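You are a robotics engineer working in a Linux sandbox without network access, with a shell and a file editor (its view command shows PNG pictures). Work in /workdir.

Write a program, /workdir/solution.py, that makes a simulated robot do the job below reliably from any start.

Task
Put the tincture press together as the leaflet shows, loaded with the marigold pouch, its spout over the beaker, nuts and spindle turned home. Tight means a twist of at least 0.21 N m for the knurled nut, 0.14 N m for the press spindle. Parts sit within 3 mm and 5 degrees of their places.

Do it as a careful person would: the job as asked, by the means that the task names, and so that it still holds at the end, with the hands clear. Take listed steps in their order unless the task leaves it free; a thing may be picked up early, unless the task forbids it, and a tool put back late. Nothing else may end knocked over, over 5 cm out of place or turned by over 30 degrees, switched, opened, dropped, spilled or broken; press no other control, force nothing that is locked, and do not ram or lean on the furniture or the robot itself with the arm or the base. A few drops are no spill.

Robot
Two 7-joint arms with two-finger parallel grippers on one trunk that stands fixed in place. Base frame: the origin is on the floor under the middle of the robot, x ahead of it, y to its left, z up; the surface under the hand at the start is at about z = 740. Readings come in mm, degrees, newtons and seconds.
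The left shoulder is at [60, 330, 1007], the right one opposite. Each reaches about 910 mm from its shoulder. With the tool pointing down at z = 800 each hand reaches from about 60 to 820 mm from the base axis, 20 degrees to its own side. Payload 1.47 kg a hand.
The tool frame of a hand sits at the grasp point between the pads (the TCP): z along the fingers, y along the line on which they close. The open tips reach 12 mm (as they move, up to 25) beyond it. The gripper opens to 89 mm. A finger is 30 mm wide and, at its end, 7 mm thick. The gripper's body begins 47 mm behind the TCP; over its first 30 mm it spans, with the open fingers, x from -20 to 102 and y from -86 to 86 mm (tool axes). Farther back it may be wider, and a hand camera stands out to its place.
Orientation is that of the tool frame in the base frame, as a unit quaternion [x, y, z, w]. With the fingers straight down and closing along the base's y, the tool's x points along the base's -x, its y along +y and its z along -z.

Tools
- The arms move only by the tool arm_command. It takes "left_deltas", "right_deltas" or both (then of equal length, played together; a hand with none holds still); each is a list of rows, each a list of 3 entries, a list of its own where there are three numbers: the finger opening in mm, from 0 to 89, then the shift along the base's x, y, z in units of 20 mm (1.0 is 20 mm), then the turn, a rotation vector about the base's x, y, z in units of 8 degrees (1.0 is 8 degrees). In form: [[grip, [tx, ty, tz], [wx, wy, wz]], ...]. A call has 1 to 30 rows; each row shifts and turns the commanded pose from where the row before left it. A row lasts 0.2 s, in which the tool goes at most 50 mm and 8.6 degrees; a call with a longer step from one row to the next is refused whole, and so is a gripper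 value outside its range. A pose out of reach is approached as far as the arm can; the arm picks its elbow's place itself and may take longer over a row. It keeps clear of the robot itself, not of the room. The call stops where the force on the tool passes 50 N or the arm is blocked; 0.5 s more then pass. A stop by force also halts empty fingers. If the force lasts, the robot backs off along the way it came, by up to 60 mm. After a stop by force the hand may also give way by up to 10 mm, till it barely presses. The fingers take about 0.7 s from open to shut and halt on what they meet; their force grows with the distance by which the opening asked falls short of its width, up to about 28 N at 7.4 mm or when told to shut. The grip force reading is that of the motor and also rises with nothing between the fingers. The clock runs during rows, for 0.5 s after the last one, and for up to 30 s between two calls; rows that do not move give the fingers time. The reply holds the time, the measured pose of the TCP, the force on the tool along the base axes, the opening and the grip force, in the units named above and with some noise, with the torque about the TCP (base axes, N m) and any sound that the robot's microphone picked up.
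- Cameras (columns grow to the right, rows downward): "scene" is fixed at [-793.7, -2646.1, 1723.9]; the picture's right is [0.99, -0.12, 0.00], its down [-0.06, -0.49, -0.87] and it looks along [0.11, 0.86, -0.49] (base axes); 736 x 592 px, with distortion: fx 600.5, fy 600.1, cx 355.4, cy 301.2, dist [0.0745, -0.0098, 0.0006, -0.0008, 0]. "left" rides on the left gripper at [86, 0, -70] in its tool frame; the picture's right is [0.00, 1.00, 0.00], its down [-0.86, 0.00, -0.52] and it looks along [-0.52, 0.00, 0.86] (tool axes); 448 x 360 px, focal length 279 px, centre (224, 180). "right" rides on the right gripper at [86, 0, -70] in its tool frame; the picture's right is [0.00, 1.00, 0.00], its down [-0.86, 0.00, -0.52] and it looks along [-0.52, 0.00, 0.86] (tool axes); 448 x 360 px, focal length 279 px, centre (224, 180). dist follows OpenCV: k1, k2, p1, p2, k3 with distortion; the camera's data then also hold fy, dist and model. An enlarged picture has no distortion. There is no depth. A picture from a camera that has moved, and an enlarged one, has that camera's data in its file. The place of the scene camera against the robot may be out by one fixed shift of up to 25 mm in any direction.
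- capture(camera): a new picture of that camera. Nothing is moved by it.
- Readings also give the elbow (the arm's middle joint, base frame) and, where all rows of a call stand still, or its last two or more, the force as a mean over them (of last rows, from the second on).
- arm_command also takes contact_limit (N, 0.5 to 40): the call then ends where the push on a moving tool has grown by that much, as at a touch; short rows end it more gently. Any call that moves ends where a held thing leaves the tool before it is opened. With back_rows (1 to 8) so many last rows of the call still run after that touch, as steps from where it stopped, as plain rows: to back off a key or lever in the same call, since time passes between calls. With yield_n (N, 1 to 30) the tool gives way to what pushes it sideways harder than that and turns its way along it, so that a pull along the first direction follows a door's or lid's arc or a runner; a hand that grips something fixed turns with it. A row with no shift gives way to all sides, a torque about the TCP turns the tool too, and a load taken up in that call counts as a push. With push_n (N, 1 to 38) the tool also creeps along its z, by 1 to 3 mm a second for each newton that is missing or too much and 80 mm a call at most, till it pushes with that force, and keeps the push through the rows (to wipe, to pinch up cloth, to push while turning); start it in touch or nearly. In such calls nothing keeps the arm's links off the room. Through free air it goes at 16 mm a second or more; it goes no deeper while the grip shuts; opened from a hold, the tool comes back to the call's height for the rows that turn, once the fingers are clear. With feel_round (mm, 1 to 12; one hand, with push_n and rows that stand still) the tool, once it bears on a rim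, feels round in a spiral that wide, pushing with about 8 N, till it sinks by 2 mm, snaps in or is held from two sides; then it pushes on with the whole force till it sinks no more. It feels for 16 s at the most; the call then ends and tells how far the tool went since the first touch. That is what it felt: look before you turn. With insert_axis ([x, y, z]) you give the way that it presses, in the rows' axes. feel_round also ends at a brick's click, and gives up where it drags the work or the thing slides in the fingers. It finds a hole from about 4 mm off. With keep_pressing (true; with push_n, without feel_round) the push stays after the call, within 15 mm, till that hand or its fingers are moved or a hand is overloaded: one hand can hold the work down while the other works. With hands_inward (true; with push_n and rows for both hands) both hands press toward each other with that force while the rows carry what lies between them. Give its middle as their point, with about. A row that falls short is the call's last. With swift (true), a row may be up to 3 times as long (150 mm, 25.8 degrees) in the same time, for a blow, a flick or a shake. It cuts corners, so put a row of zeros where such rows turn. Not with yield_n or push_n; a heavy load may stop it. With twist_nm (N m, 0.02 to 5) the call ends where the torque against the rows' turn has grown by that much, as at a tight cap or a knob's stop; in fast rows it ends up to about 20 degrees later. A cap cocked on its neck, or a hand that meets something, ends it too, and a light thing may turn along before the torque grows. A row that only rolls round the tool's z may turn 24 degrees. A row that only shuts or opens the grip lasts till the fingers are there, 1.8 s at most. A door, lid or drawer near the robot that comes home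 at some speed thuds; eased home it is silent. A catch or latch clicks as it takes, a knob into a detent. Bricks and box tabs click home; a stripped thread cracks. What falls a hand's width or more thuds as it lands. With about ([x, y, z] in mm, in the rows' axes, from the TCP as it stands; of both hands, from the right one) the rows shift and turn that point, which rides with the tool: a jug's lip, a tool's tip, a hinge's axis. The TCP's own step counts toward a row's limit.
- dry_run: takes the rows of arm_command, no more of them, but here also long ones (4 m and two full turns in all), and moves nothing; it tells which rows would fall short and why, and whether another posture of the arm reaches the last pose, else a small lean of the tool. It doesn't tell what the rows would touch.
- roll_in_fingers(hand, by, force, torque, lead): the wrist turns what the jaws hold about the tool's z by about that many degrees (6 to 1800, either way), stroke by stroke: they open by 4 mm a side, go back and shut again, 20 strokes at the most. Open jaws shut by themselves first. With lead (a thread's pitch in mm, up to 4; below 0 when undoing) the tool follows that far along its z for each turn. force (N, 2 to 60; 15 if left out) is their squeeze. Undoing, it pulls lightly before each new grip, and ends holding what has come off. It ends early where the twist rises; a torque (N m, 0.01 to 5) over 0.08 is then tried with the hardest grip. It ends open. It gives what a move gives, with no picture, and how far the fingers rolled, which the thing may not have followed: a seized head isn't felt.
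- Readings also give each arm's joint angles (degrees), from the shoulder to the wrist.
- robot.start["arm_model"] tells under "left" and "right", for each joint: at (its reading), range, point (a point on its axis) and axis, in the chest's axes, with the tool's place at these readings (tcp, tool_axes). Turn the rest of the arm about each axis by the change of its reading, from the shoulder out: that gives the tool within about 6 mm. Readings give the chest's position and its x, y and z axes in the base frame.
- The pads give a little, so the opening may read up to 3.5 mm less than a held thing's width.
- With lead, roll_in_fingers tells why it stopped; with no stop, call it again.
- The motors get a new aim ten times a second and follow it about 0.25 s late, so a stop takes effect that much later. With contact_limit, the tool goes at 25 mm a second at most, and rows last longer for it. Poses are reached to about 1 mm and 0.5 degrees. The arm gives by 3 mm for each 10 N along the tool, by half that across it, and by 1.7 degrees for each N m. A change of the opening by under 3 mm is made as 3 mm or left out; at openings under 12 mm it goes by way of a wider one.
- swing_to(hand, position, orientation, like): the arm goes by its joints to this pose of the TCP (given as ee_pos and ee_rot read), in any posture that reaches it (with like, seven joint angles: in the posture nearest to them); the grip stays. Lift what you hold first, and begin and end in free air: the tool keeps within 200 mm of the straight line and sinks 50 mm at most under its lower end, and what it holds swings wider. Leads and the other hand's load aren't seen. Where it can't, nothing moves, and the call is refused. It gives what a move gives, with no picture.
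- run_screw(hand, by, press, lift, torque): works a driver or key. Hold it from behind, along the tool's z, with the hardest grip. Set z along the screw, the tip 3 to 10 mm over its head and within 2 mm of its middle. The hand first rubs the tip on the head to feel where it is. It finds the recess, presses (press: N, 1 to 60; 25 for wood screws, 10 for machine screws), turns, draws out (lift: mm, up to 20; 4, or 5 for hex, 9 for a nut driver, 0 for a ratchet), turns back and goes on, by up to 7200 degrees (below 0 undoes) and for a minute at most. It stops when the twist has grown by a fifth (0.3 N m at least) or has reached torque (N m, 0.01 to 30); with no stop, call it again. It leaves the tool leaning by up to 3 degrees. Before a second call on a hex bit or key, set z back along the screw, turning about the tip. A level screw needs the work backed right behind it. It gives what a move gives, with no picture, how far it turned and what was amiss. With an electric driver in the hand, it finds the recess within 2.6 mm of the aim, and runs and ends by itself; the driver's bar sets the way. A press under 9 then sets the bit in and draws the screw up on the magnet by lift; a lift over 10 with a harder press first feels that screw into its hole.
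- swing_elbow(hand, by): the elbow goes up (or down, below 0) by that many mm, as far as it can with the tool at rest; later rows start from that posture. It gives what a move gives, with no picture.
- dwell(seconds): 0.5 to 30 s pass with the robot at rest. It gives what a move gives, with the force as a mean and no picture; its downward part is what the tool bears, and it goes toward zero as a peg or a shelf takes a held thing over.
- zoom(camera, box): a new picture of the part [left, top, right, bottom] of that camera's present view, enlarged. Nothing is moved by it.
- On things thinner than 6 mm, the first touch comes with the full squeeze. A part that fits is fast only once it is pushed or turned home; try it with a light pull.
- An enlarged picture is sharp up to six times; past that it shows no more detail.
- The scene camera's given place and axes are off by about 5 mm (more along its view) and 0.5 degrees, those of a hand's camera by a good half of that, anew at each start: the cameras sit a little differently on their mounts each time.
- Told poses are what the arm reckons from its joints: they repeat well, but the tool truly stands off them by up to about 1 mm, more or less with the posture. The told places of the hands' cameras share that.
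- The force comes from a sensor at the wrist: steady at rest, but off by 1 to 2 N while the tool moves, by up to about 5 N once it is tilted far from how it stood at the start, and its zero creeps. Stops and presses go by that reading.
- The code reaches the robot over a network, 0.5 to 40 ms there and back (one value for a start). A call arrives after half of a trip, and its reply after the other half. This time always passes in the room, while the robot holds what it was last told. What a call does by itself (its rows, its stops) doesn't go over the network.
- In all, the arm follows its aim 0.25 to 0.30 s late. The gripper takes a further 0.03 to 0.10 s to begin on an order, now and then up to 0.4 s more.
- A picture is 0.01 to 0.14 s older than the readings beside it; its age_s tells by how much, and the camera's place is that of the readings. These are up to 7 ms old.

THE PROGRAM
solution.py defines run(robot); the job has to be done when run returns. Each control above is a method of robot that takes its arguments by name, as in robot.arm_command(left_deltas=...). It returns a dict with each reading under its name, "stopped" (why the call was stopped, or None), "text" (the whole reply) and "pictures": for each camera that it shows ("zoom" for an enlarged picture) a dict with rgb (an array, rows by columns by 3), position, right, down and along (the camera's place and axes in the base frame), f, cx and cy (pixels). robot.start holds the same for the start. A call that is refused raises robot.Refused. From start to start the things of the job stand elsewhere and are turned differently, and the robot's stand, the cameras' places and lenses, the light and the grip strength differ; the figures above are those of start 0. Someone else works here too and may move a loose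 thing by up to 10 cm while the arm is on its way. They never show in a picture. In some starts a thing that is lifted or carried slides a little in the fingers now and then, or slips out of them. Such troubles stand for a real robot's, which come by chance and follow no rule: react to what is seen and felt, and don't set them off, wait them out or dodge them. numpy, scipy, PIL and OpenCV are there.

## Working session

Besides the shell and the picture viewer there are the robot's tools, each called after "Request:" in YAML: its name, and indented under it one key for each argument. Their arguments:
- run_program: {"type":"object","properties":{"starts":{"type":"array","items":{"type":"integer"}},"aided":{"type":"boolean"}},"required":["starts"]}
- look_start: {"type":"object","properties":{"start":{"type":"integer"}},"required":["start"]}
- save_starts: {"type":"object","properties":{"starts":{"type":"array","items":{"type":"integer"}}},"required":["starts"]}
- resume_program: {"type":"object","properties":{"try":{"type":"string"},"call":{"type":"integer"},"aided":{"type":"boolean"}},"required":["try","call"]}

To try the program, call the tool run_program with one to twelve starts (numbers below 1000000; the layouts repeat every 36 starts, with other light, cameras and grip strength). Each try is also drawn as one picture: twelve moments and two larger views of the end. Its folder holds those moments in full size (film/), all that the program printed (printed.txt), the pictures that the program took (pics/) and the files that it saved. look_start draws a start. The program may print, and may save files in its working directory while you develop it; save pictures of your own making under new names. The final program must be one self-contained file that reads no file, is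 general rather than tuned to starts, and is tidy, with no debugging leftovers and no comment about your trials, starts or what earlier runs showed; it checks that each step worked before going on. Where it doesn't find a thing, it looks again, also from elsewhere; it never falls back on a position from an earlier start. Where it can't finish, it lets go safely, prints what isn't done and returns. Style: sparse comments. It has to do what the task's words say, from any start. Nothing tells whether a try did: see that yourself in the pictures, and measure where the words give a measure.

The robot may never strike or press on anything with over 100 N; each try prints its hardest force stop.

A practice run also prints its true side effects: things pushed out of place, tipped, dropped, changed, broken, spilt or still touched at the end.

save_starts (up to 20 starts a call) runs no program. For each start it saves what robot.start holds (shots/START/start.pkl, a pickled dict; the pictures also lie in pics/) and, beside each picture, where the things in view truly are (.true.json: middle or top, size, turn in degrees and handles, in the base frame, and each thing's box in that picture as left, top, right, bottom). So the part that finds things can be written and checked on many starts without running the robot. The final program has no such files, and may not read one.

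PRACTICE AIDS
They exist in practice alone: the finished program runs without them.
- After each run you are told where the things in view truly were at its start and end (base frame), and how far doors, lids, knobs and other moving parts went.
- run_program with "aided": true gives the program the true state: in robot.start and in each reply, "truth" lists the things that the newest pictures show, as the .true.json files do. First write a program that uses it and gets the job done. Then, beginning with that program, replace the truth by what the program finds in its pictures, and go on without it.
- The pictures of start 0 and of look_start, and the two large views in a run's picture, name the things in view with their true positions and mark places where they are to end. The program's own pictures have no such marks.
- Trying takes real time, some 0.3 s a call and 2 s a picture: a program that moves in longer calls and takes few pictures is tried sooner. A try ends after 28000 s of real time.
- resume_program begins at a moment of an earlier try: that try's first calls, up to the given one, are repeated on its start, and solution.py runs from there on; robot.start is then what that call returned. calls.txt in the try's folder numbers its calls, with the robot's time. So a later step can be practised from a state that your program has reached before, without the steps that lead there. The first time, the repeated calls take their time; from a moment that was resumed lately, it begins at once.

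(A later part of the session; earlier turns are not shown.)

Request:
run_program:
  starts: [0,20,4,6,19,24,27,17]
  aided: true

```text
start 0: the program ran to its end; ended at 652 s after 826 calls; force stops 0; side effects: none; picture: runs/042_start0/film.png
truly, at the start (base frame, mm): small beaker middle [364.0, -181.0, 759.0], turned 38.0 degrees; juice pan middle [467.0, 150.0, 750.0], turned 100.0 degrees; drain plate middle [678.0, -17.0, 746.0], turned -45.0 degrees; press basket middle [716.0, 262.0, 771.0], turned 30.0 degrees; marigold pouch middle [698.0, 383.0, 761.0], turned 99.0 degrees; pressing plate middle [621.0, 145.0, 752.0], turned -169.0 degrees; spacer tube middle [588.0, -255.0, 804.0], turned -90.0 degrees; spacer tube middle [588.0, -310.0, 804.0], turned -90.0 degrees; crossbar middle [448.0, -281.0, 752.0], turned -161.0 degrees; handwheel middle [456.0, -390.0, 750.0], turned 27.0 degrees; knurled nut middle [368.0, -119.0, 748.0], turned 78.0 degrees; knurled nut middle [713.0, -344.0, 748.0], turned -61.0 degrees; press spindle middle [588.0, -380.0, 802.0], turned -90.0 degrees; press base middle [526.0, -80.0, 846.0], turned -90.0 degrees
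truly, at the end (base frame, mm): small beaker middle [364.0, -181.0, 759.0], turned 38.0 degrees; juice pan middle [467.0, 150.0, 750.0], turned 100.0 degrees; drain plate middle [678.0, -17.0, 746.0], turned -45.0 degrees; press basket middle [716.0, 262.0, 771.0], turned 30.0 degrees; marigold pouch middle [698.0, 383.0, 761.0], turned 99.0 degrees; pressing plate middle [448.0, 171.0, 760.0], turned 158.0 degrees; spacer tube middle [588.0, -255.0, 804.0], turned -90.0 degrees; spacer tube middle [588.0, -310.0, 804.0], turned 59.0 degrees; crossbar middle [440.0, -279.0, 752.0], turned -158.0 degrees; handwheel middle [440.0, -386.0, 750.0], turned 20.0 degrees; knurled nut middle [368.0, -119.0, 748.0], turned 78.0 degrees; knurled nut middle [713.0, -344.0, 748.0], turned -61.0 degrees; press spindle middle [544.0, -301.0, 751.0], turned 175.0 degrees

start 20: the program ran to its end; ended at 1121 s after 1456 calls; force stops 0; side effects: none; picture: runs/042_start20/film.png
truly, at the start (base frame, mm): small beaker middle [669.0, 33.0, 759.0], turned 79.0 degrees; juice pan middle [421.0, 143.0, 750.0], turned 13.0 degrees; drain plate middle [705.0, 251.0, 746.0], turned 107.0 degrees; press basket middle [616.0, 124.0, 771.0], turned -32.0 degrees; marigold pouch middle [498.0, 284.0, 761.0], turned -52.0 degrees; pressing plate middle [676.0, -39.0, 752.0], turned -95.0 degrees; spacer tube middle [588.0, -255.0, 804.0], turned -90.0 degrees; spacer tube middle [588.0, -310.0, 804.0], turned -90.0 degrees; crossbar middle [422.0, -278.0, 752.0], turned -122.0 degrees; handwheel middle [457.0, -503.0, 750.0], turned 117.0 degrees; knurled nut middle [346.0, -66.0, 748.0], turned -104.0 degrees; knurled nut middle [688.0, -250.0, 748.0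], turned 44.0 degrees; press spindle middle [588.0, -380.0, 802.0], turned -90.0 degrees; press base middle [526.0, -80.0, 846.0], turned -90.0 degrees; leaflet middle [863.0, -43.0, 873.0], turned -90.0 degrees
truly, at the end (base frame, mm):

start 4: the program ran to its end; ended at 871 s after 964 calls; force stops 0; side effects: none; picture: runs/042_start4/film.png
truly, at the start (base frame, mm): small beaker middle [607.0, 14.0, 759.0], turned 12.0 degrees; juice pan middle [372.0, 417.0, 750.0], turned -114.0 degrees; drain plate middle [649.0, 544.0, 746.0], turned -3.0 degrees; press basket middle [381.0, 225.0, 771.0], turned 169.0 degrees; marigold pouch middle [537.0, 264.0, 761.0], turned 75.0 degrees; pressing plate middle [326.0, -75.0, 752.0], turned -142.0 degrees; spacer tube middle [538.0, -105.0, 804.0], turned -90.0 degrees; spacer tube middle [538.0, -160.0, 804.0], turned -90.0 degrees; crossbar middle [374.0, -218.0, 752.0], turned 105.0 degrees; handwheel middle [640.0, -113.0, 750.0], turned 101.0 degrees; knurled nut middle [305.0, 92.0, 748.0], turned -68.0 degrees; knurled nut middle [558.0, -62.0, 748.0], turned -94.0 degrees; press spindle middle [538.0, -230.0, 802.0], turned -90.0 degrees; press base middle [476.0, 70.0, 846.0], turned -90.0 degrees
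truly, at the end (base frame, mm): small beaker middle [607.0, 14.0, 759.0], turned 12.0 degrees; juice pan middle [372.0, 417.0, 750.0], turned -114.0 degrees; drain plate middle [649.0, 544.0, 746.0], turned -3.0 degrees; press basket middle [381.0, 225.0, 771.0], turned 169.0 degrees; marigold pouch middle [580.0, 301.0, 763.0], turned 42.0 degrees; pressing plate middle [326.0, -75.0, 752.0], turned -142.0 degrees; spacer tube middle [538.0, -104.0, 804.0], turned 1.0 degrees; spacer tube middle [538.0, -159.0, 804.0], turned -94.0 degrees; crossbar middle [374.0, -218.0, 752.0], turned 105.0 degrees; handwheel middle [643.0, -110.0, 750.0], turned 102.0 degrees; knurled nut middle [305.0, 92.0, 748.0], turned -67.0 degrees; press spindle middle [538.0, -230.0, 802.0], turned 145.0 degrees

start 6: the program ran to its end; ended at 661 s after 842 calls; force stops 0; side effects: none; picture: runs/042_start6/film.png
truly, at the start (base frame, mm): small beaker middle [369.0, -271.0, 759.0], turned -169.0 degrees; juice pan middle [392.0, 190.0, 750.0], turned 60.0 degrees; drain plate middle [661.0, 109.0, 746.0], turned 9.0 degrees; press basket middle [756.0, 264.0, 771.0], turned 44.0 degrees; marigold pouch middle [590.0, 192.0, 761.0], turned 16.0 degrees; pressing plate middle [327.0, 33.0, 752.0], turned 125.0 degrees; spacer tube middle [588.0, -205.0, 804.0], turned -90.0 degrees; spacer tube middle [588.0, -260.0, 804.0], turned -90.0 degrees; crossbar middle [655.0, -320.0, 752.0], turned -77.0 degrees; handwheel middle [424.0, -400.0, 750.0], turned 26.0 degrees; knurled nut middle [358.0, -155.0, 748.0], turned 94.0 degrees; knurled nut middle [537.0, -214.0, 748.0], turned 75.0 degrees; press spindle middle [588.0, -330.0, 802.0], turned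 -90.0 degrees; press base middle [526.0, -30.0, 846.0], turned -90.0 degrees
truly, at the end (base frame, mm): small beaker middle [369.0, -271.0, 759.0], turned -169.0 degrees; juice pan middle [392.0, 190.0, 750.0], turned 60.0 degrees; drain plate middle [661.0, 109.0, 746.0], turned 9.0 degrees; press basket middle [756.0, 264.0, 771.0], turned 44.0 degrees; marigold pouch middle [661.0, 221.0, 761.0], turned 37.0 degrees; pressing plate middle [327.0, 33.0, 752.0], turned 125.0 degrees; spacer tube middle [588.0, -204.0, 804.0], turned -91.0 degrees; spacer tube middle [656.0, -221.0, 753.0], turned 99.0 degrees; crossbar middle [654.0, -321.0, 752.0], turned -77.0 degrees; handwheel middle [424.0, -400.0, 750.0], turned 26.0 degrees; knurled nut middle [335.0, -66.0, 748.0], turned 137.0 degrees; knurled nut middle [537.0, -214.0, 748.0], turned 75.0 degrees; press spindle middle [670.0, -340.0, 763.0], turned -85.0 degrees

start 19: the program ran to its end; ended at 1189 s after 1596 calls; force stops 0; side effects: none; picture: runs/042_start19/film.png
truly, at the start (base frame, mm): small beaker middle [386.0, -52.0, 759.0], turned -152.0 degrees; juice pan middle [425.0, 280.0, 750.0], turned 3.0 degrees; drain plate middle [594.0, 228.0, 746.0], turned -146.0 degrees; press basket middle [666.0, 16.0, 771.0], turned 143.0 degrees; marigold pouch middle [520.0, 465.0, 761.0], turned 161.0 degrees; pressing plate middle [354.0, 36.0, 752.0], turned 84.0 degrees; spacer tube middle [588.0, -155.0, 804.0], turned -90.0 degrees; spacer tube middle [588.0, -210.0, 804.0], turned -90.0 degrees; crossbar middle [458.0, -148.0, 752.0], turned 17.0 degrees; handwheel middle [469.0, -290.0, 750.0], turned -65.0 degrees; knurled nut middle [669.0, -191.0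, 748.0], turned -170.0 degrees; knurled nut middle [411.0, -382.0, 748.0], turned -33.0 degrees; press spindle middle [588.0, -280.0, 802.0], turned -90.0 degrees; press base middle [526.0, 20.0, 846.0], turned -90.0 degrees; leaflet middle [828.0, 78.0, 873.0], turned -89.0 degrees
truly, at the end (base frame, mm): small beaker middle [386.0, -52.0, 759.0], turned -152.0 degrees; juice pan middle [425.0, 280.0, 750.0], turned 3.0 degrees; drain plate middle [594.0, 228.0, 746.0], turned -146.0 degrees; press basket middle [660.0, 459.0, 771.0], turned -54.0 degrees; marigold pouch middle [530.0, 305.0, 761.0], turned 79.0 degrees; pressing plate middle [354.0, 36.0, 752.0], turned 84.0 degrees; spacer tube middle [588.0, -155.0, 804.0], turned -90.0 degrees; spacer tube middle [380.0, 140.0, 748.0], turned -90.0 degrees; crossbar middle [458.0, -148.0, 752.0], turned 17.0 degrees; handwheel middle [468.0, -290.0, 750.0], turned -66.0 degrees; knurled nut middle [669.0, -191.0, 748.0], turned -170.0 degrees; knurled nut middle [411.0, -382.0, 748.0], turned -33.0 degrees; press spindle middle [588.0, -280.0, 802.0], turned 133.0 degrees

start 24: the program ran to its end; ended at 922 s after 1258 calls; force stops 0; side effects: none; picture: runs/042_start24/film.png
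truly, at the start (base frame, mm): small beaker middle [567.0, -111.0, 759.0], turned 13.0 degrees; juice pan middle [309.0, 275.0, 750.0], turned 0.0 degrees; drain plate middle [267.0, 101.0, 746.0], turned 7.0 degrees; press basket middle [530.0, 218.0, 771.0], turned -84.0 degrees; marigold pouch middle [489.0, 360.0, 761.0], turned -97.0 degrees; pressing plate middle [265.0, -35.0, 752.0], turned 43.0 degrees; spacer tube middle [488.0, -155.0, 804.0], turned -90.0 degrees; spacer tube middle [488.0, -210.0, 804.0], turned -90.0 degrees; crossbar middle [384.0, -309.0, 752.0], turned -107.0 degrees; handwheel middle [271.0, -283.0, 750.0], turned -164.0 degrees; knurled nut middle [574.0, 17.0, 748.0], turned 160.0 degrees; knurled nut middle [301.0, -199.0, 748.0], turned -79.0 degrees; press spindle middle [488.0, -280.0, 802.0], turned -90.0 degrees; press base middle [426.0, 20.0, 846.0], turned -90.0 degrees; leaflet middle [731.0, 79.0, 873.0], turned -84.0 degrees
truly, at the end (base frame, mm):

start 27: the program ran to its end; ended at 574 s after 700 calls; force stops 0; side effects: none; picture: runs/042_start27/film.png
truly, at the start (base frame, mm): small beaker middle [693.0, -261.0, 759.0], turned 8.0 degrees; juice pan middle [506.0, 237.0, 750.0], turned -92.0 degrees; drain plate middle [742.0, 38.0, 746.0], turned 126.0 degrees; press basket middle [649.0, 204.0, 771.0], turned -49.0 degrees; marigold pouch middle [761.0, 324.0, 761.0], turned 147.0 degrees; pressing plate middle [741.0, -85.0, 752.0], turned -32.0 degrees; spacer tube middle [638.0, -205.0, 804.0], turned -90.0 degrees; spacer tube middle [638.0, -260.0, 804.0], turned -90.0 degrees; crossbar middle [481.0, -358.0, 752.0], turned -52.0 degrees; handwheel middle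 [738.0, -355.0, 750.0], turned -8.0 degrees; knurled nut middle [455.0, -4.0, 748.0], turned -123.0 degrees; knurled nut middle [553.0, -182.0, 748.0], turned 112.0 degrees; press spindle middle [638.0, -330.0, 802.0], turned -90.0 degrees; press base middle [576.0, -30.0, 846.0], turned -90.0 degrees
truly, at the end (base frame, mm): small beaker middle [693.0, -261.0, 759.0], turned 8.0 degrees; juice pan middle [506.0, 237.0, 750.0], turned -92.0 degrees; drain plate middle [742.0, 38.0, 746.0], turned 126.0 degrees; press basket middle [649.0, 204.0, 771.0], turned -49.0 degrees; marigold pouch middle [761.0, 324.0, 761.0], turned 147.0 degrees; pressing plate middle [741.0, -85.0, 752.0], turned -32.0 degrees; spacer tube middle [625.0, -212.0, 804.0], turned -113.0 degrees; spacer tube middle [638.0, -260.0, 804.0], turned -90.0 degrees; crossbar middle [481.0, -358.0, 752.0], turned -52.0 degrees; handwheel middle [738.0, -355.0, 750.0], turned -8.0 degrees; knurled nut middle [430.0, 87.0, 748.0], turned 175.0 degrees; knurled nut middle [552.0, -182.0, 748.0], turned 112.0 degrees; press spindle middle [638.0, -330.0, 802.0], turned 5.0 degrees

start 17: the program ran to its end; ended at 943 s after 1248 calls; force stops 0; side effects: none; picture: runs/042_start17/film.png
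truly, at the start (base frame, mm): small beaker middle [439.0, -204.0, 759.0], turned 130.0 degrees; juice pan middle [538.0, 286.0, 750.0], turned 45.0 degrees; drain plate middle [712.0, -24.0, 746.0], turned 136.0 degrees; press basket middle [345.0, 233.0, 771.0], turned 148.0 degrees; marigold pouch middle [729.0, 103.0, 761.0], turned -134.0 degrees; pressing plate middle [423.0, 51.0, 752.0], turned -144.0 degrees; spacer tube middle [638.0, -155.0, 804.0], turned -90.0 degrees; spacer tube middle [638.0, -210.0, 804.0], turned -90.0 degrees; crossbar middle [543.0, -227.0, 752.0], turned -71.0 degrees; handwheel middle [438.0, -390.0, 750.0], turned 103.0 degrees; knurled nut middle [370.0, -85.0, 748.0], turned -142.0 degrees; knurled nut middle [766.0, -248.0, 748.0], turned 46.0 degrees; press spindle middle [638.0, -280.0, 802.0], turned -90.0 degrees; press base middle [576.0, 20.0, 846.0], turned -90.0 degrees
truly, at the end (base frame, mm): small beaker middle [412.0, -114.0, 761.0], turned -140.0 degrees; juice pan middle [538.0, 286.0, 750.0], turned 45.0 degrees; drain plate middle [712.0, -24.0, 746.0], turned 136.0 degrees; press basket middle [345.0, 233.0, 771.0], turned 148.0 degrees; marigold pouch middle [729.0, 103.0, 761.0], turned -134.0 degrees; pressing plate middle [424.0, 52.0, 752.0], turned -144.0 degrees; spacer tube middle [638.0, -155.0, 804.0], turned -90.0 degrees; spacer tube middle [638.0, -210.0, 804.0], turned -96.0 degrees; crossbar middle [543.0, -227.0, 752.0], turned -71.0 degrees; handwheel middle [438.0, -392.0, 750.0], turned 102.0 degrees; knurled nut middle [370.0, -85.0, 748.0], turned -142.0 degrees; knurled nut middle [766.0, -248.0, 748.0], turned 46.0 degrees; press spindle middle [637.0, -280.0, 802.0], turned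 -163.0 degrees
solution.py:1022: UserWarning: Gimbal lock detected. Setting third angle to zero since it is not possible to uniquely determine all angles.
  start, end = arm.coordinates(arm.aim), arm.coordinates(goal)
```

```bash
cd /workdir; for s in 0 20 4 6; do echo "######## $s"; grep -E "=== TIP|SURVEY|STATE|RIGHTING|TROUBLE|lies|FAIL|done|STOP|SOUND|Error" runs/042_start$s/log.txt | cut -c1-230; done
```

```text
######## 0
[103 74s rt84] SURVEY missing [] odd {}
[103 74s rt84] === TIP spacer tube 0
[118 104s rt107] SOUND heard: thud
[180 136s rt166] SURVEY missing [] odd {'spacer tube': ([538.0, -386.0, 748.0], 90, -15.0)}
[180 136s rt166] STATE ['ERR [-0.1  0.2  0. ] yaw -90.0 tilt 0/0.0 true [ 588. -255.  748.]', 'LYING err [-3.5  1.4  1. ] tilt 90/90.0 yaw -15.0/-109 centre [538.0, -386.0, 748.0]']
[180 136s rt169] RIGHTING 115.27 right [-108.76   -0.      0.  ] [90. -0.  0.] 90.0 [380. -36. 749.]
[187 160s rt181] lies [(0.69, 90)]
[262 217s rt255] SURVEY missing ['spacer tube'] odd {'spacer tube': ([381.0, 20.0, 748.0], 90, 180.0)}
[322 254s rt297] SURVEY missing [] odd {'spacer tube': ([381.0, 20.0, 748.0], 90, 180.0)}
[322 254s rt297] STATE ['ERR [-0.6  0.1  0. ] yaw -90.0 tilt 0/0.0 true [ 588. -255.  748.]', 'LYING err [-0.8  0.   1. ] tilt 90/90.0 yaw 180.0/-90 centre [381.0, 20.0, 748.0]']
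[322 254s rt299] RIGHTING 111.89 right [-89.73  -0.     0.  ] [90. -0.  0.] 90.0 [380. -36. 749.]
[329 266s rt305] lies [(0.65, 90)]
[403 323s rt379] SURVEY missing [] odd {'spacer tube': ([380.0, 20.0, 748.0], 90, 0.0)}
[403 323s rt379] STATE ['ERR [-0.4  0.2  0. ] yaw -90.0 tilt 0/0.0 true [ 588. -255.  748.]', 'LYING err [-0. -0.  1.] tilt 90/90.0 yaw 0.0/90 centre [380.0, 20.0, 748.0]']
[403 323s rt379] RIGHTING 48.19 right [-90.14  50.    -0.  ] [-90. -40.   0.] 0.0 [ 587.46 -309.39  748.  ]
[410 349s rt393] lies [(0.7, 90)]
[487 407s rt459] SURVEY missing [] odd {'spacer tube': ([588.0, -310.0, 804.0], 180, 67.0)}
[487 407s rt459] STATE ['LYING err [-0.2  0.3  0. ] tilt 180/0.0 yaw 67.0/0 centre [588.0, -310.0, 804.0]', 'ERR [-0.4  0.8  0. ] yaw -90.0 tilt 0/0.0 true [ 588. -255.  748.]']
[487 407s rt459] === TIP drain plate 120
[489 420s rt465] TROUBLE0 Trouble('the left arm has no free way') [([678.0, -17.0, 746.0], 0)]
[549 446s rt510] SURVEY missing [] odd {}
[549 446s rt510] === TIP press spindle 0
[627 508s rt582] SURVEY missing [] odd {'spacer tube': ([588.0, -310.0, 804.0], 180, 59.0), 'press spindle': ([544.0, -301.0, 751.0], 84, 175.0)}
[627 508s rt582] STATE ['LYING err [ 1.6  0.2 -0.3] tilt 84/84.3 yaw 175.0/107 centre [544.0, -301.0, 751.0]']
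[627 508s rt585] RIGHTING inf left [107.42 -30.     0.  ] [ 0.  54.3  0. ] 0.0 [ 587.61 -379.49  744.  ]
[627 508s rt585] === TIP pressing plate 115
[703 576s rt651] SURVEY missing ['pressing plate'] odd {'spacer tube': ([588.0, -310.0, 804.0], 180, 59.0), 'press spindle': ([544.0, -301.0, 751.0], 84, 175.0), 'pressing plate': ([448.0, 171.0, 760.0], 11, 158.0)}
[764 616s rt687] SURVEY missing ['pressing plate'] odd {'pressing plate': ([448.0, 171.0, 760.0], 11, 158.0), 'spacer tube': ([588.0, -310.0, 804.0], 180, 59.0), 'press spindle': ([544.0, -301.0, 751.0], 84, 175.0)}
[824 647s rt717] SURVEY missing ['pressing plate'] odd {'pressing plate': ([448.0, 171.0, 760.0], 11, 158.0), 'spacer tube': ([588.0, -310.0, 804.0], 180, 59.0), 'press spindle': ([544.0, -301.0, 751.0], 84, 175.0)}
[824 647s rt718] STATE []
[826 652s rt720] done 353 MB 113.5 s cpu
######## 20
[102 69s rt84] SURVEY missing [] odd {}
[102 69s rt84] === TIP spacer tube 0
[117 100s rt109] SOUND heard: thud, thud
[179 131s rt171] SURVEY missing ['spacer tube'] odd {'spacer tube': ([511.0, -352.0, 748.0], 90, 155.0)}
[240 171s rt207] SURVEY missing [] odd {'spacer tube': ([511.0, -352.0, 748.0], 90, 155.0)}
[240 171s rt207] STATE ['ERR [ 0.1 -0.1  0. ] yaw -90.0 tilt 0/0.0 true [ 588. -255.  748.]', 'LYING err [-0.3 -1.2  1. ] tilt 90/90.0 yaw 155.0/-114 centre [511.0, -352.0, 748.0]']
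[240 171s rt207] RIGHTING 42.2 right [66.34 50.    0.  ] [-90. -40.   0.] 0.0 [ 587.97 -309.91  748.  ]
[247 183s rt214] lies [(0.71, 90)]
[322 239s rt296] SURVEY missing [] odd {'spacer tube': ([513.0, -353.0, 804.0], 90, 154.0)}
[322 239s rt297] STATE ['ERR [0.3 0.1 0. ] yaw -90.0 tilt 0/0.0 true [ 588. -255.  748.]', 'ERR [-0.2 -0.1  0. ] yaw -22.0 tilt 0/0.0 true [ 589. -310.  748.]']
[322 239s rt297] === TIP drain plate 120
[398 305s rt375] SURVEY missing [] odd {'drain plate': ([525.0, 238.0, 809.0], 120, -27.0)}
[398 305s rt375] STATE ['LYING err [ 33.5 -44.6 -63. ] tilt 120/0.0 yaw -27.0/0 centre [525.0, 238.0, 809.0]']
[405 327s rt387] lies [(0.27, 0), (0.43, 90), (0.28, 180)]
[405 327s rt387] STATE ['LYING err [ 46.7 -38.7 -43. ] tilt 120/90.0 yaw -27.0/114 centre [525.0, 238.0, 809.0]']
[405 327s rt388] RIGHTING 37.17 left [114.05  -0.     0.  ] [-60.  60.  -0.] 30.0 [700.   220.   762.66]
[409 334s rt393] lies [(0.19, 90), (0.27, 0), (0.0, 180)]
[409 334s rt393] TROUBLE Lost('the drain plate is not where it was') [([525.0, 238.0, 809.0], 120)]
[469 362s rt435] SURVEY missing [] odd {}
[469 362s rt435] STATE ['']
[475 380s rt446] lies [(0.27, 0), (0.42, 90), (0.0, 180)]
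[475 380s rt446] STATE ['']
[475 380s rt448] RIGHTING 37.12 left [-65.82  40.     0.  ] [ 10. -20.   0.] 30.0 [380.   380.   760.58]
[479 387s rt452] lies [(0.31, 90), (0.25, 0), (0.0, 180)]
[479 387s rt452] TROUBLE Lost('the drain plate is not where it was') []
[540 418s rt493] SURVEY missing [] odd {}
[540 418s rt494] STATE ['']
[546 436s rt505] lies [(0.27, 0), (0.19, 90), (0.21, 180)]
[546 436s rt505] TROUBLE Lost('the drain plate is not where it was') []
[606 463s rt544] SURVEY missing [] odd {}
[606 463s rt544] === TIP press spindle 0
[621 493s rt563] SOUND heard: thud
[683 523s rt604] SURVEY missing [] odd {'press spindle': ([558.0, -446.0, 751.0], 84, 67.0)}
[683 523s rt605] STATE ['LYING err [ 0.8  0.6 -0.3] tilt 84/84.3 yaw 67.0/-41 centre [558.0, -446.0, 751.0]']
[683 523s rt605] RIGHTING 16.63 right [-40.94 -20.     0.  ] [50.  64.3 -0. ] 0.0 [ 587.92 -379.97  744.  ]
[690 544s rt616] lies [(0.41, 84)]
[690 544s rt616] STATE ['LYING err [10.  -6.5 -0.3] tilt 84/84.3 yaw 67.0/-41 centre [558.0, -446.0, 751.0]']
[690 544s rt616] RIGHTING 16.59 right [-40.96 -20.     0.  ] [50.  64.3 -0. ] 0.0 [ 587.92 -379.97  744.  ]
[694 547s rt618] lies [(0.46, 84)]
[697 551s rt623] TROUBLE Lost('the press spindle is not where it was') [([558.0, -446.0, 751.0], 84)]
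[760 584s rt664] SURVEY missing [] odd {'press spindle': ([558.0, -446.0, 751.0], 84, 67.0)}
[760 584s rt664] STATE ['LYING err [ 1.5  1.1 -0.3] tilt 84/84.3 yaw 67.0/-41 centre [558.0, -446.0, 751.0]']
[760 584s rt664] RIGHTING 16.64 right [-40.87 -20.     0.  ] [50.  64.3  0. ] 0.0 [ 587.92 -379.97  744.  ]
[767 608s rt677] lies [(0.54, 84)]
[846 666s rt744] SURVEY missing [] odd {}
[846 666s rt744] STATE ['LYING err [30.1 65.7 50.5] tilt 84/0.0 yaw 67.0/0 centre [558.0, -446.0, 751.0]']
[846 666s rt744] === TIP pressing plate 115
[925 740s rt814] SURVEY missing [] odd {'pressing plate': ([473.0, 73.0, 756.0], 131, 13.0)}
[925 740s rt814] STATE ['LYING err [137.8  52.1  -4. ] tilt 131/180.0 yaw 13.0/0 centre [473.0, 73.0, 756.0]']
[925 740s rt814] RIGHTING 92.8 right [-10.  60.   0.] [110. -45.   0.] 75.0 [340.    60.   773.94]
[929 758s rt824] lies [(0.68, 180), (0.43, 0), (0.41, 131)]
[934 765s rt828] TROUBLE Lost('the fingers missed the pressing plate') [([473.0, 73.0, 756.0], 131)]
[997 799s rt867] SURVEY missing ['pressing plate', 'crossbar'] odd {'pressing plate': ([473.0, 73.0, 756.0], 131, 13.0)}
[1058 840s rt901] SURVEY missing ['pressing plate'] odd {}
[1119 875s rt931] SURVEY missing [] odd {'pressing plate': ([473.0, 73.0, 756.0], 131, 13.0)}
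[1119 875s rt931] STATE ['LYING err [140.9  56.   -4. ] tilt 131/180.0 yaw 13.0/0 centre [473.0, 73.0, 756.0]']
[1119 875s rt932] RIGHTING 100.89 right [-30.  60.   0.] [ 60. -45.   0.] 75.0 [ 340.   -180.    773.94]
[1123 886s rt937] lies [(0.71, 180), (0.48, 0), (0.32, 131)]
[1128 893s rt942] TROUBLE Lost('the fingers missed the pressing plate') [([473.0, 73.0, 756.0], 131)]
[1191 927s rt980] SURVEY missing ['crossbar'] odd {'pressing plate': ([473.0, 73.0, 756.0], 131, 13.0)}
[1252 968s rt1011] SURVEY missing [] odd {}
[1252 968s rt1011] STATE ['LYING err [137.5  53.4  -4. ] tilt 131/180.0 yaw 13.0/0 centre [473.0, 73.0, 756.0]']
[1252 968s rt1014] RIGHTING 132.24 right [10. 40.  0.] [ 80. -65.  -0.] 75.0 [ 380.   -140.    818.78]
[1256 978s rt1019] lies [(0.65, 180), (0.23, 0), (0.34, 131)]
[1256 978s rt1019] STATE ['LYING err [147.5  55.1  -4. ] tilt 131/180.0 yaw 13.0/0 centre [473.0, 73.0, 756.0]']
[1256 978s rt1019] RIGHTING 90.68 right [-0. 60.  0.] [ 60. -45.   0.] 75.0 [ 340.   -140.    773.94]
[1258 984s rt1023] TROUBLE Trouble('the right arm has no free way') [([473.0, 73.0, 756.0], 131)]
[1319 1014s rt1059] SURVEY missing [] odd {'pressing plate': ([473.0, 73.0, 756.0], 131, 13.0)}
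[1319 1014s rt1059] STATE ['LYING err [139.4  56.   -4. ] tilt 131/180.0 yaw 13.0/0 centre [473.0, 73.0, 756.0]']
[1319 1014s rt1060] RIGHTING 91.77 right [-10.  60.   0.] [ 60. -45.   0.] 75.0 [ 340.   -180.    773.94]
[1325 1036s rt1071] lies [(0.69, 180), (0.46, 0), (0.33, 131)]
[1330 1043s rt1075] TROUBLE Lost('the fingers missed the pressing plate') [([473.0, 73.0, 756.0], 131)]
[1393 1077s rt1115] SURVEY missing ['crossbar'] odd {'pressing plate': ([473.0, 73.0, 756.0], 131, 13.0)}
[1454 1118s rt1144] SURVEY missing [] odd {}
[1456 1121s rt1145] done 351 MB 212.77 s cpu
######## 4
[103 76s rt83] SURVEY missing [] odd {}
[103 76s rt85] === TIP spacer tube 0
[118 107s rt109] SOUND heard: thud
[180 139s rt174] SURVEY missing [] odd {'spacer tube': ([605.0, -142.0, 748.0], 90, 36.0)}
[180 139s rt175] STATE ['ERR [ 0.1 -1.   0. ] yaw -93.0 tilt 0/0.0 true [ 538. -159.  748.]', 'LYING err [-0.1 -1.5  1. ] tilt 90/90.0 yaw 36.0/-54 centre [605.0, -142.0, 748.0]']
[180 139s rt175] RIGHTING 57.45 right [126.15  40.     0.  ] [160. -50.   0.] 0.0 [ 537.66 -105.22  748.  ]
[187 163s rt188] lies [(0.69, 90)]
[262 222s rt268] SURVEY missing [] odd {'spacer tube': ([607.0, -140.0, 803.0], 90, 37.0)}
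[262 222s rt268] STATE ['ERR [-0.5 -1.2  0. ] yaw -93.0 tilt 0/0.0 true [ 538. -159.  748.]', 'ERR [ 0.1 -1.   0. ] yaw 1.0 tilt 0/0.0 true [ 538. -104.  748.]']
[262 222s rt268] === TIP knurled nut 125
[272 246s rt288] TROUBLE0 Trouble('the right arm has no free way') [([305.0, 92.0, 794.0], 0), ([558.0, -62.0, 748.0], 0)]
[341 290s rt341] SURVEY missing [] odd {}
[341 290s rt341] === TIP press spindle 0
[417 351s rt401] SURVEY missing [] odd {'press spindle': ([498.0, -204.0, 754.0], 89, -56.0)}
[417 351s rt401] STATE ['LYING err [-2.1  0.5 -3.3] tilt 89/84.3 yaw -56.0/-145 centre [498.0, -204.0, 754.0]']
[417 351s rt401] RIGHTING 20.7 left [-144.99  -10.     -0.  ] [10.  74.3  0. ] 0.0 [ 537.46 -230.38  744.  ]
[423 372s rt412] lies [(0.48, 84)]
[511 475s rt507] TROUBLE Trouble('the press spindle did not go down to its seat') [([535.0, -230.0, 848.0], 6)]
[579 521s rt566] SURVEY missing [] odd {'press spindle': ([496.0, -205.0, 753.0], 89, -55.0)}
[579 521s rt566] STATE ['LYING err [-1.8 -0.2 -2.3] tilt 89/84.3 yaw -55.0/-144 centre [496.0, -205.0, 753.0]']
[579 521s rt566] RIGHTING 20.08 left [-143.86  -10.      0.  ] [10.  74.3  0. ] 0.0 [ 537.46 -230.38  744.  ]
[585 543s rt577] lies [(0.5, 84)]
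[658 597s rt642] SURVEY missing [] odd {'press spindle': ([496.0, -205.0, 798.0], 89, -54.0)}
[658 597s rt642] STATE ['ERR [-0.8 -0.4  0. ] yaw 145.0 tilt 0/0.0 true [ 538. -230.  744.]']
[658 597s rt642] === TIP marigold pouch 90
[736 672s rt712] SURVEY missing [] odd {'marigold pouch': ([571.0, 224.0, 763.0], 90, 64.0)}
[736 672s rt712] STATE ['LYING err [-0.8 -7.9 -2. ] tilt 90/180.0 yaw 64.0/0 centre [571.0, 224.0, 763.0]']
[736 672s rt713] RIGHTING 76.39 left [-90.  60.   0.] [ 60. -45.   0.] 75.0 [500.   340.   768.27]
[743 696s rt726] lies [(0.46, 180), (0.46, 0), (0.46, 90)]
[743 696s rt726] STATE ['LYING err [ 0.8  1.3 -2. ] tilt 90/180.0 yaw 64.0/0 centre [571.0, 224.0, 763.0]']
[743 696s rt726] RIGHTING 76.26 left [-90.  60.   0.] [ 40. -45.   0.] 75.0 [460.   300.   768.27]
[749 707s rt733] lies [(0.46, 180), (0.46, 0), (0.46, 90)]
[749 707s rt733] STATE ['LYING err [ 2.5 -0.7 -2. ] tilt 90/0.0 yaw 64.0/0 centre [571.0, 224.0, 763.0]']
[755 716s rt739] lies [(0.46, 0), (0.59, 90), (0.44, 180)]
[755 716s rt739] STATE ['LYING err [1.  0.5 0.5] tilt 90/90.0 yaw 64.0/-30 centre [571.0, 224.0, 763.0]']
[755 716s rt741] RIGHTING 33.76 left [-30.4  -0.    0. ] [-70.  60.   0.] 30.0 [580.   380.   749.75]
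[761 726s rt747] lies [(0.65, 90), (0.35, 0), (0.44, 180)]
[769 738s rt757] STOP stopped in row 11 (left hand): the held thing left the tool; the commanded pose is now the measured one
[769 738s rt757] SOUND heard: thud
[769 738s rt757] TROUBLE Lost('the marigold pouch slipped from the fingers') [([577.0, 301.0, 763.0], 90)]
[829 765s rt794] SURVEY missing [] odd {'marigold pouch': ([577.0, 301.0, 763.0], 90, 42.0)}
[829 765s rt794] STATE ['LYING err [ 2.4 -1.9 -2. ] tilt 90/180.0 yaw 42.0/0 centre [577.0, 301.0, 763.0]']
[829 765s rt795] RIGHTING 76.08 left [-80.  60.   0.] [ 70. -45.  -0.] 75.0 [540.   340.   768.27]
[835 785s rt806] lies [(0.51, 180), (0.46, 0), (0.46, 90)]
[840 792s rt810] TROUBLE Lost('the fingers missed the marigold pouch') [([580.0, 301.0, 763.0], 90)]
[901 824s rt854] SURVEY missing ['press basket'] odd {'marigold pouch': ([580.0, 301.0, 763.0], 90, 42.0)}
[962 868s rt887] SURVEY missing [] odd {'marigold pouch': ([580.0, 301.0, 763.0], 90, 42.0)}
[964 871s rt889] done 429 MB 134.54 s cpu
######## 6
[102 68s rt82] SURVEY missing [] odd {}
[102 68s rt83] === TIP spacer tube 0
[117 98s rt107] SOUND heard: thud
[179 129s rt171] SURVEY missing [] odd {'spacer tube': ([656.0, -221.0, 753.0], 95, 99.0)}
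[179 129s rt172] STATE ['ERR [1.  0.7 0. ] yaw -91.0 tilt 0/0.0 true [ 588. -204.  748.]', 'LYING err [ 4.1  1.3 -4. ] tilt 95/90.0 yaw 99.0/6 centre [656.0, -221.0, 753.0]']
[179 129s rt172] RIGHTING inf left [  6.25 -30.     0.  ] [ 0. 60.  0.] 0.0 [ 588.94 -259.01  748.  ]
[179 129s rt172] === TIP knurled nut 125
[255 196s rt246] SURVEY missing [] odd {'spacer tube': ([656.0, -221.0, 753.0], 95, 99.0), 'knurled nut': ([309.0, -16.0, 819.0], 125, -115.0)}
[255 196s rt246] STATE ['ERR [ 0.4 -1.3  0. ] yaw 137.0 tilt 0/0.0 true [335. -66. 740.]', 'ERR [1.1 0.1 0. ] yaw 75.0 tilt 0/0.0 true [ 537. -214.  740.]']
[261 215s rt259] lies [(0.69, 0), (0.22, 90), (0.42, 180)]
[274 233s rt281] === TIP press spindle 0
[351 285s rt349] SURVEY missing ['beaker'] odd {'spacer tube': ([656.0, -221.0, 753.0], 95, 99.0), 'press spindle': ([670.0, -340.0, 763.0], 103, -85.0)}
[412 331s rt385] SURVEY missing [] odd {'spacer tube': ([656.0, -221.0, 753.0], 95, 99.0), 'press spindle': ([670.0, -340.0, 763.0], 103, -85.0)}
[412 331s rt385] STATE ['LYING err [-303.9  308.7   38.5] tilt 103/0.0 yaw -85.0/0 centre [670.0, -340.0, 763.0]']
[412 331s rt385] === TIP marigold pouch 90
[489 390s rt460] SURVEY missing ['spacer tube', 'press spindle'] odd {'spacer tube': ([656.0, -221.0, 753.0], 95, 99.0), 'press spindle': ([670.0, -340.0, 763.0], 103, -85.0), 'marigold pouch': ([493.0, 229.0, 763.0], 90, 42.0)}
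[550 439s rt512] SURVEY missing ['spacer tube', 'press spindle'] odd {'marigold pouch': ([493.0, 229.0, 763.0], 90, 42.0), 'spacer tube': ([656.0, -221.0, 753.0], 95, 99.0), 'press spindle': ([670.0, -340.0, 763.0], 103, -85.0)}
[610 474s rt549] SURVEY missing ['spacer tube'] odd {'marigold pouch': ([493.0, 229.0, 763.0], 90, 42.0), 'spacer tube': ([656.0, -221.0, 753.0], 95, 99.0), 'press spindle': ([670.0, -340.0, 763.0], 103, -85.0)}
[610 474s rt549] STATE ['LYING err [ 0.7 -3.7 -2. ] tilt 90/0.0 yaw 42.0/0 centre [493.0, 229.0, 763.0]']
[616 486s rt556] lies [(0.37, 0), (0.55, 90), (0.32, 180)]
[616 486s rt556] STATE ['LYING err [ 0.3 -0.   0.5] tilt 90/90.0 yaw 42.0/-48 centre [493.0, 229.0, 763.0]']
[616 486s rt557] RIGHTING 20.77 left [-47.98 -30.     0.  ] [-70.  60.  -0.] 0.0 [660.   220.   746.45]
[622 495s rt563] lies [(0.82, 90), (0.44, 0), (0.5, 180)]
[697 549s rt631] SURVEY missing ['press spindle'] odd {'marigold pouch': ([494.0, 229.0, 809.0], 90, 42.0), 'spacer tube': ([656.0, -221.0, 753.0], 95, 99.0), 'press spindle': ([670.0, -340.0, 763.0], 103, -85.0)}
[758 595s rt671] SURVEY missing ['press spindle'] odd {'spacer tube': ([656.0, -221.0, 753.0], 95, 99.0), 'press spindle': ([670.0, -340.0, 763.0], 103, -85.0)}
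[818 625s rt702] SURVEY missing ['press spindle'] odd {'spacer tube': ([656.0, -221.0, 753.0], 95, 99.0), 'press spindle': ([670.0, -340.0, 763.0], 103, -85.0)}
[818 625s rt702] STATE ['ERR [ 0.1 -0.7  0. ] yaw 37.0 tilt 0/0.0 true [661. 221. 740.]']
[824 635s rt708] lies [(0.75, 0), (0.35, 90), (0.48, 180)]
[842 661s rt730] done 358 MB 123.8 s cpu
```

```bash
cd /workdir; for s in 19 24 27 17; do echo "######## $s"; grep -E "=== TIP|SURVEY|STATE|RIGHTING|TROUBLE|lies|FAIL|done|STOP|SOUND|Error" runs/042_start$s/log.txt | sed -e "s/'ERR[^']*', //; s/, 'ERR[^']*'//; s/ rt[0-9]*\]/]/; s/odd .*//" | cut -c1-150; done
```

```text
######## 19
[102 70s] SURVEY missing [] 
[102 70s] === TIP spacer tube 0
[117 100s] SOUND heard: thud
[180 138s] SURVEY missing [] 
[180 138s] STATE ['LYING err [-0.8 -0.6  1. ] tilt 90/90.0 yaw -96.0/-12 centre [465.0, -194.0, 748.0]']
[180 138s] RIGHTING 88.58 right [-11.64  -0.     0.  ] [ 0. -0.  0.] 90.0 [324. 140. 749.]
[186 156s] lies [(0.67, 90)]
[260 210s] SURVEY missing ['spacer tube'] 
[320 246s] SURVEY missing ['spacer tube'] 
[382 281s] SURVEY missing ['spacer tube'] 
[382 281s] STATE ['ERR [-1.4  0.1  0. ] yaw -90.0 tilt 0/0.0 true [ 588. -155.  748.]']
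[382 281s] === TIP press basket 90
[459 341s] SURVEY missing ['spacer tube'] 
[519 384s] SURVEY missing [] 
[519 384s] STATE ['LYING err [ 1.3 -1.7  0. ] tilt 90/90.0 yaw -134.0/-44 centre [472.0, 197.0, 769.0]']
[519 384s] RIGHTING 27.04 left [-43.54  -0.     0.  ] [70. 60. -0.] 30.0 [660.  460.  754.5]
[525 395s] lies [(0.83, 90), (0.26, 0)]
[596 444s] SURVEY missing [] 
[596 444s] STATE ['ERR [-0.1 -1.1  0. ] yaw -54.0 tilt 0/0.0 true [660. 459. 740.]']
[602 463s] lies [(0.91, 0), (0.41, 90)]
[615 482s] === TIP press spindle 0
[630 502s] SOUND heard: thud
[631 504s] SOUND heard: thud
[692 533s] SURVEY missing ['spacer tube'] 
[753 578s] SURVEY missing [] 
[753 578s] STATE ['LYING err [-1.4  0.4 -0.3] tilt 84/84.3 yaw -7.0/-102 centre [524.0, -286.0, 751.0]']
[753 578s] RIGHTING 107.69 right [-101.78  -10.      0.  ] [  0. -10.   0.] 84.3 [ 442.79 -420.    744.99]
[759 590s] lies [(0.61, 84)]
[833 641s] SURVEY missing [] 
[833 641s] STATE ['LYING err [-0.2 -0.8 -0.3] tilt 84/84.3 yaw 95.0/-0 centre [500.0, -420.0, 751.0]']
[833 641s] RIGHTING 17.31 right [ -0.26 -20.     0.  ] [-50.   64.3   0. ] 0.0 [ 587.19 -279.93  744.  ]
[839 660s] lies [(0.5, 84)]
[847 671s] STOP stopped in row 5 (right hand): the held thing left the tool; the commanded pose is now the measured one
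[847 671s] TROUBLE Lost('the press spindle slipped from the fingers') [([487.0, -417.0, 751.0], 84)]
[910 705s] SURVEY missing ['spacer tube'] 
[971 749s] SURVEY missing [] 
[971 749s] STATE ['LYING err [-2.   0.8 -0.3] tilt 84/84.3 yaw 95.0/-0 centre [487.0, -417.0, 751.0]']
[971 749s] RIGHTING 17.33 right [ -0.33 -20.     0.  ] [-50.   64.3   0. ] 0.0 [ 587.19 -279.93  744.  ]
[977 758s] lies [(0.52, 84)]
[985 768s] STOP stopped in row 5 (right hand): the held thing left the tool; the commanded pose is now the measured one
[985 768s] TROUBLE Lost('the press spindle slipped from the fingers') [([504.0, -362.0, 751.0], 84)]
[1048 800s] SURVEY missing ['spacer tube', 'press spindle'] 
[1109 844s] SURVEY missing ['spacer tube'] 
[1170 879s] SURVEY missing [] 
[1170 879s] STATE ['LYING err [-1.3  0.8 -0.3] tilt 84/84.3 yaw -158.0/-0 centre [505.0, -351.0, 751.0]']
[1170 879s] RIGHTING 19.64 right [ -0.43 -20.     0.  ] [-50.   64.3  -0. ] 0.0 [ 587.19 -279.93  744.  ]
[1176 888s] lies [(0.51, 84)]
[1251 941s] SURVEY missing ['spacer tube'] 
[1311 980s] SURVEY missing ['spacer tube'] 
[1371 1010s] SURVEY missing [] 
[1371 1010s] STATE ['ERR [-0.7 -0.8  0. ] yaw 133.0 tilt 0/0.0 true [ 588. -280.  744.]']
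[1371 1010s] === TIP marigold pouch 130
[1450 1078s] SURVEY missing ['spacer tube'] 
[1512 1125s] SURVEY missing ['spacer tube'] 
[1572 1154s] SURVEY missing [] 
[1572 1154s] STATE ['LYING err [0.1 0.  0. ] tilt 180/0.0 yaw 79.0/0 centre [530.0, 305.0, 761.0]']
[1578 1164s] lies [(0.64, 0), (0.4, 90), (0.32, 180)]
[1596 1189s] done 369 MB 191.66 s cpu
######## 24
[103 75s] SURVEY missing [] 
[103 75s] === TIP spacer tube 0
[181 142s] SURVEY missing ['spacer tube', 'handwheel'] 
[243 189s] SURVEY missing ['spacer tube'] 
[303 220s] SURVEY missing [] 
[303 220s] STATE ['LYING err [18.8  0.9  1. ] tilt 90/90.0 yaw -90.0/180 centre [391.0, -206.0, 748.0]']
[303 220s] RIGHTING 46.13 left [-0.2 40.   0. ] [-170.  -50.   -0.] 0.0 [ 487.51 -209.58  748.  ]
[309 233s] lies [(0.43, 90)]
[309 233s] STATE ['LYING err [9.3 3.  1. ] tilt 90/90.0 yaw -90.0/177 centre [391.0, -206.0, 748.0]']
[309 233s] RIGHTING 35.9 left [176.68 -30.     0.  ] [ 0. 60.  0.] 0.0 [ 487.51 -209.58  748.  ]
[316 246s] lies [(0.7, 90)]
[316 246s] STATE ['LYING err [-0.5  1.   1. ] tilt 90/90.0 yaw -90.0/180 centre [391.0, -206.0, 748.0]']
[316 246s] RIGHTING 26.2 left [179.65 -10.     0.  ] [10. 80. -0.] 0.0 [ 487.51 -209.58  748.  ]
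[320 250s] lies [(0.68, 90)]
[394 309s] SURVEY missing ['handwheel'] 
[455 353s] SURVEY missing [] 
[455 353s] STATE ['ERR [-0.2  0.8  0. ] yaw 122.0 tilt 0/0.0 true [ 488. -211.  748.]']
[455 353s] === TIP handwheel 120
[455 353s] TROUBLE0 Trouble('cannot tip') [([271.0, -283.0, 750.0], 0)]
[518 385s] SURVEY missing ['juice pan', 'pressing plate', 'handwheel'] 
[579 429s] SURVEY missing ['handwheel'] 
[640 467s] SURVEY missing [] 
[640 467s] === TIP press spindle 0
[656 488s] SOUND heard: thud, thud
[718 520s] SURVEY missing ['juice pan', 'knurled nut', 'handwheel'] 
[780 571s] SURVEY missing ['handwheel'] 
[842 612s] SURVEY missing ['handwheel'] 
[842 612s] STATE ['LYING err [ 1.  -0.9 -5.3] tilt 93/84.3 yaw -162.0/-71 centre [423.0, -114.0, 756.0]']
[842 612s] RIGHTING 113.18 right [-70.7  20.    0. ] [-90.  20.   0.] 84.3 [ 620.   -242.79  744.99]
[846 620s] lies [(0.59, 84)]
[919 670s] SURVEY missing ['juice pan', 'handwheel'] 
[980 715s] SURVEY missing ['handwheel'] 
[1041 752s] SURVEY missing [] 
[1041 752s] STATE ['LYING err [-1.   0.8 -0.3] tilt 84/84.3 yaw -174.0/-90 centre [621.0, -295.0, 751.0]']
[1041 752s] RIGHTING 16.79 right [90.21 20.    0.  ] [-40.  -64.3   0. ] 0.0 [ 487.17 -279.64  744.  ]
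[1045 759s] lies [(0.61, 84)]
[1119 813s] SURVEY missing ['juice pan', 'knurled nut', 'handwheel'] 
[1180 856s] SURVEY missing ['handwheel'] 
[1241 893s] SURVEY missing ['handwheel'] 
[1241 893s] STATE ['ERR [-0.7  0.   0. ] yaw 95.0 tilt 0/0.0 true [ 488. -280.  744.]']
[1241 893s] === TIP knurled nut 90
[1256 918s] TROUBLE0 Trouble('the left arm was stopped on its way') [([574.0, 17.0, 748.0], 0), ([417.0, -121.0, 816.0], 89)]
[1258 922s] STOP stopped in row 15 (left hand): the held thing left the tool; the commanded pose is now the measured one
[1258 922s] FAIL Traceback (most recent call last):
[1258 922s] done 358 MB 146.01 s cpu
######## 27
[103 76s] SURVEY missing [] 
[103 76s] === TIP spacer tube 0
[180 137s] SURVEY missing [] 
[180 137s] STATE ['ERR [-0.1  1.8  0. ] yaw -113.0 tilt 0/0.0 true [ 625. -212.  748.]']
[180 137s] === TIP handwheel 120
[180 137s] TROUBLE0 Trouble('cannot tip') [([738.0, -355.0, 750.0], 0)]
[244 183s] SURVEY missing [] 
[244 183s] === TIP press spindle 0
[319 238s] SURVEY missing [] 
[319 238s] STATE ['LYING err [ 1.3 -0.4 -0.3] tilt 84/84.3 yaw -48.0/41 centre [718.0, -316.0, 751.0]']
[319 238s] RIGHTING 155.26 right [41.01 30.    0.  ] [135.  30.   0.] 84.3 [460.42  59.58 744.99]
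[325 258s] lies [(0.61, 84)]
[399 316s] SURVEY missing ['press spindle'] 
[460 360s] SURVEY missing ['press spindle'] 
[520 390s] SURVEY missing [] 
[520 390s] STATE ['LYING err [-0.3 -0.1 -0.3] tilt 84/84.3 yaw 49.0/132 centre [419.0, 100.0, 751.0]']
[520 390s] RIGHTING 29.3 right [-47.87  40.     0.  ] [-130.   -44.3   -0. ] 0.0 [ 637.64 -328.68  744.  ]
[526 402s] lies [(0.67, 84)]
[601 458s] SURVEY missing [] 
[601 458s] STATE ['ERR [-0.3  1.5  0. ] yaw 5.0 tilt 0/0.0 true [ 638. -330.  744.]']
[601 458s] === TIP knurled nut 90
[678 530s] SURVEY missing [] 
[678 530s] STATE ['ERR [-0.9  1.3  0. ] yaw 112.0 tilt 0/0.0 true [ 553. -182.  740.]']
[685 552s] lies [(0.9, 0), (0.43, 90), (0.68, 180)]
[700 574s] done 354 MB 91.7 s cpu
######## 17
[103 73s] SURVEY missing [] 
[103 73s] === TIP spacer tube 0
[118 104s] SOUND heard: thud
[180 134s] SURVEY missing [] 
[180 134s] STATE ['LYING err [-0.3  4.2  1. ] tilt 90/90.0 yaw 87.0/-5 centre [505.0, -349.0, 748.0]']
[180 134s] RIGHTING 88.51 right [-5.03 -0.    0.  ] [ 0. -0.  0.] 90.0 [404. 140. 749.]
[187 155s] lies [(0.76, 90)]
[260 204s] SURVEY missing [] 
[260 204s] STATE ['LYING err [0.7 4.8 1. ] tilt 90/90.0 yaw 90.0/-0 centre [460.0, 140.0, 748.0]']
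[260 204s] RIGHTING 25.44 left [ -0.25 -20.     0.  ] [10. 70.  0.] 0.0 [ 637.85 -208.71  748.  ]
[266 220s] lies [(0.7, 90)]
[269 225s] TROUBLE Lost('the spacer tube is not where it was') [([638.0, -155.0, 804.0], 0), ([471.0, 198.0, 748.0], 90)]
[330 254s] SURVEY missing ['press basket', 'spacer tube'] 
[392 299s] SURVEY missing ['spacer tube'] 
[454 338s] SURVEY missing [] 
[454 338s] STATE ['LYING err [0.1 2.8 1. ] tilt 90/90.0 yaw -68.0/18 centre [471.0, 198.0, 748.0]']
[454 338s] RIGHTING 35.47 left [ 18.41 -20.     0.  ] [10. 70.  0.] 0.0 [ 637.85 -208.71  748.  ]
[460 346s] lies [(0.7, 90)]
[532 396s] SURVEY missing [] 
[532 396s] STATE ['LYING err [-0.2  0.4  0. ] tilt 180/0.0 yaw -102.0/0 centre [638.0, -209.0, 804.0]']
[532 396s] === TIP pressing plate 140
[544 425s] TROUBLE0 Trouble('the right arm has no free way') [([423.0, 51.0, 796.0], 0)]
[614 467s] SURVEY missing [] 
[614 467s] === TIP press spindle 0
[630 499s] SOUND heard: thud
[692 530s] SURVEY missing ['press spindle'] 
[752 568s] SURVEY missing [] 
[752 568s] STATE ['LYING err [ 0.2  1.3 -0.3] tilt 84/84.3 yaw 174.0/84 centre [690.0, -232.0, 751.0]']
[752 568s] RIGHTING 114.98 right [-95.61 -10.     0.  ] [-90. -10.  -0.] 84.3 [ 700.   -437.21  744.99]
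[758 579s] lies [(0.55, 84)]
[761 583s] TROUBLE Lost('the press spindle is not where it was') [([690.0, -232.0, 751.0], 84)]
[825 618s] SURVEY missing ['press spindle'] 
[886 659s] SURVEY missing [] 
[886 659s] STATE ['LYING err [ 0.7  1.1 -0.3] tilt 84/84.3 yaw 174.0/84 centre [690.0, -232.0, 751.0]']
[886 659s] RIGHTING 114.27 right [83.98 10.    0.  ] [90. 10.  0.] 84.3 [ 660.   -477.21  744.99]
[893 670s] lies [(0.63, 84)]
[966 717s] SURVEY missing [] 
[966 717s] STATE ['LYING err [ 1.3  0.1 -0.3] tilt 84/84.3 yaw -179.0/83 centre [671.0, -420.0, 751.0]']
[966 717s] RIGHTING 23.42 right [-96.66  30.    -0.  ] [-130.   -54.3    0. ] 0.0 [ 638.07 -278.84  744.  ]
[973 742s] lies [(0.64, 84)]
[1048 798s] SURVEY missing [] 
[1048 798s] STATE ['ERR [0.2 0.8 0. ] yaw -163.0 tilt 0/0.0 true [ 637. -280.  744.]']
[1048 798s] === TIP beaker 90
[1125 867s] SURVEY missing ['beaker', 'press basket'] 
[1186 907s] SURVEY missing ['beaker', 'press basket'] 
[1246 939s] SURVEY missing ['beaker'] 
[1246 939s] STATE []
[1248 943s] done 358 MB 155.97 s cpu
```

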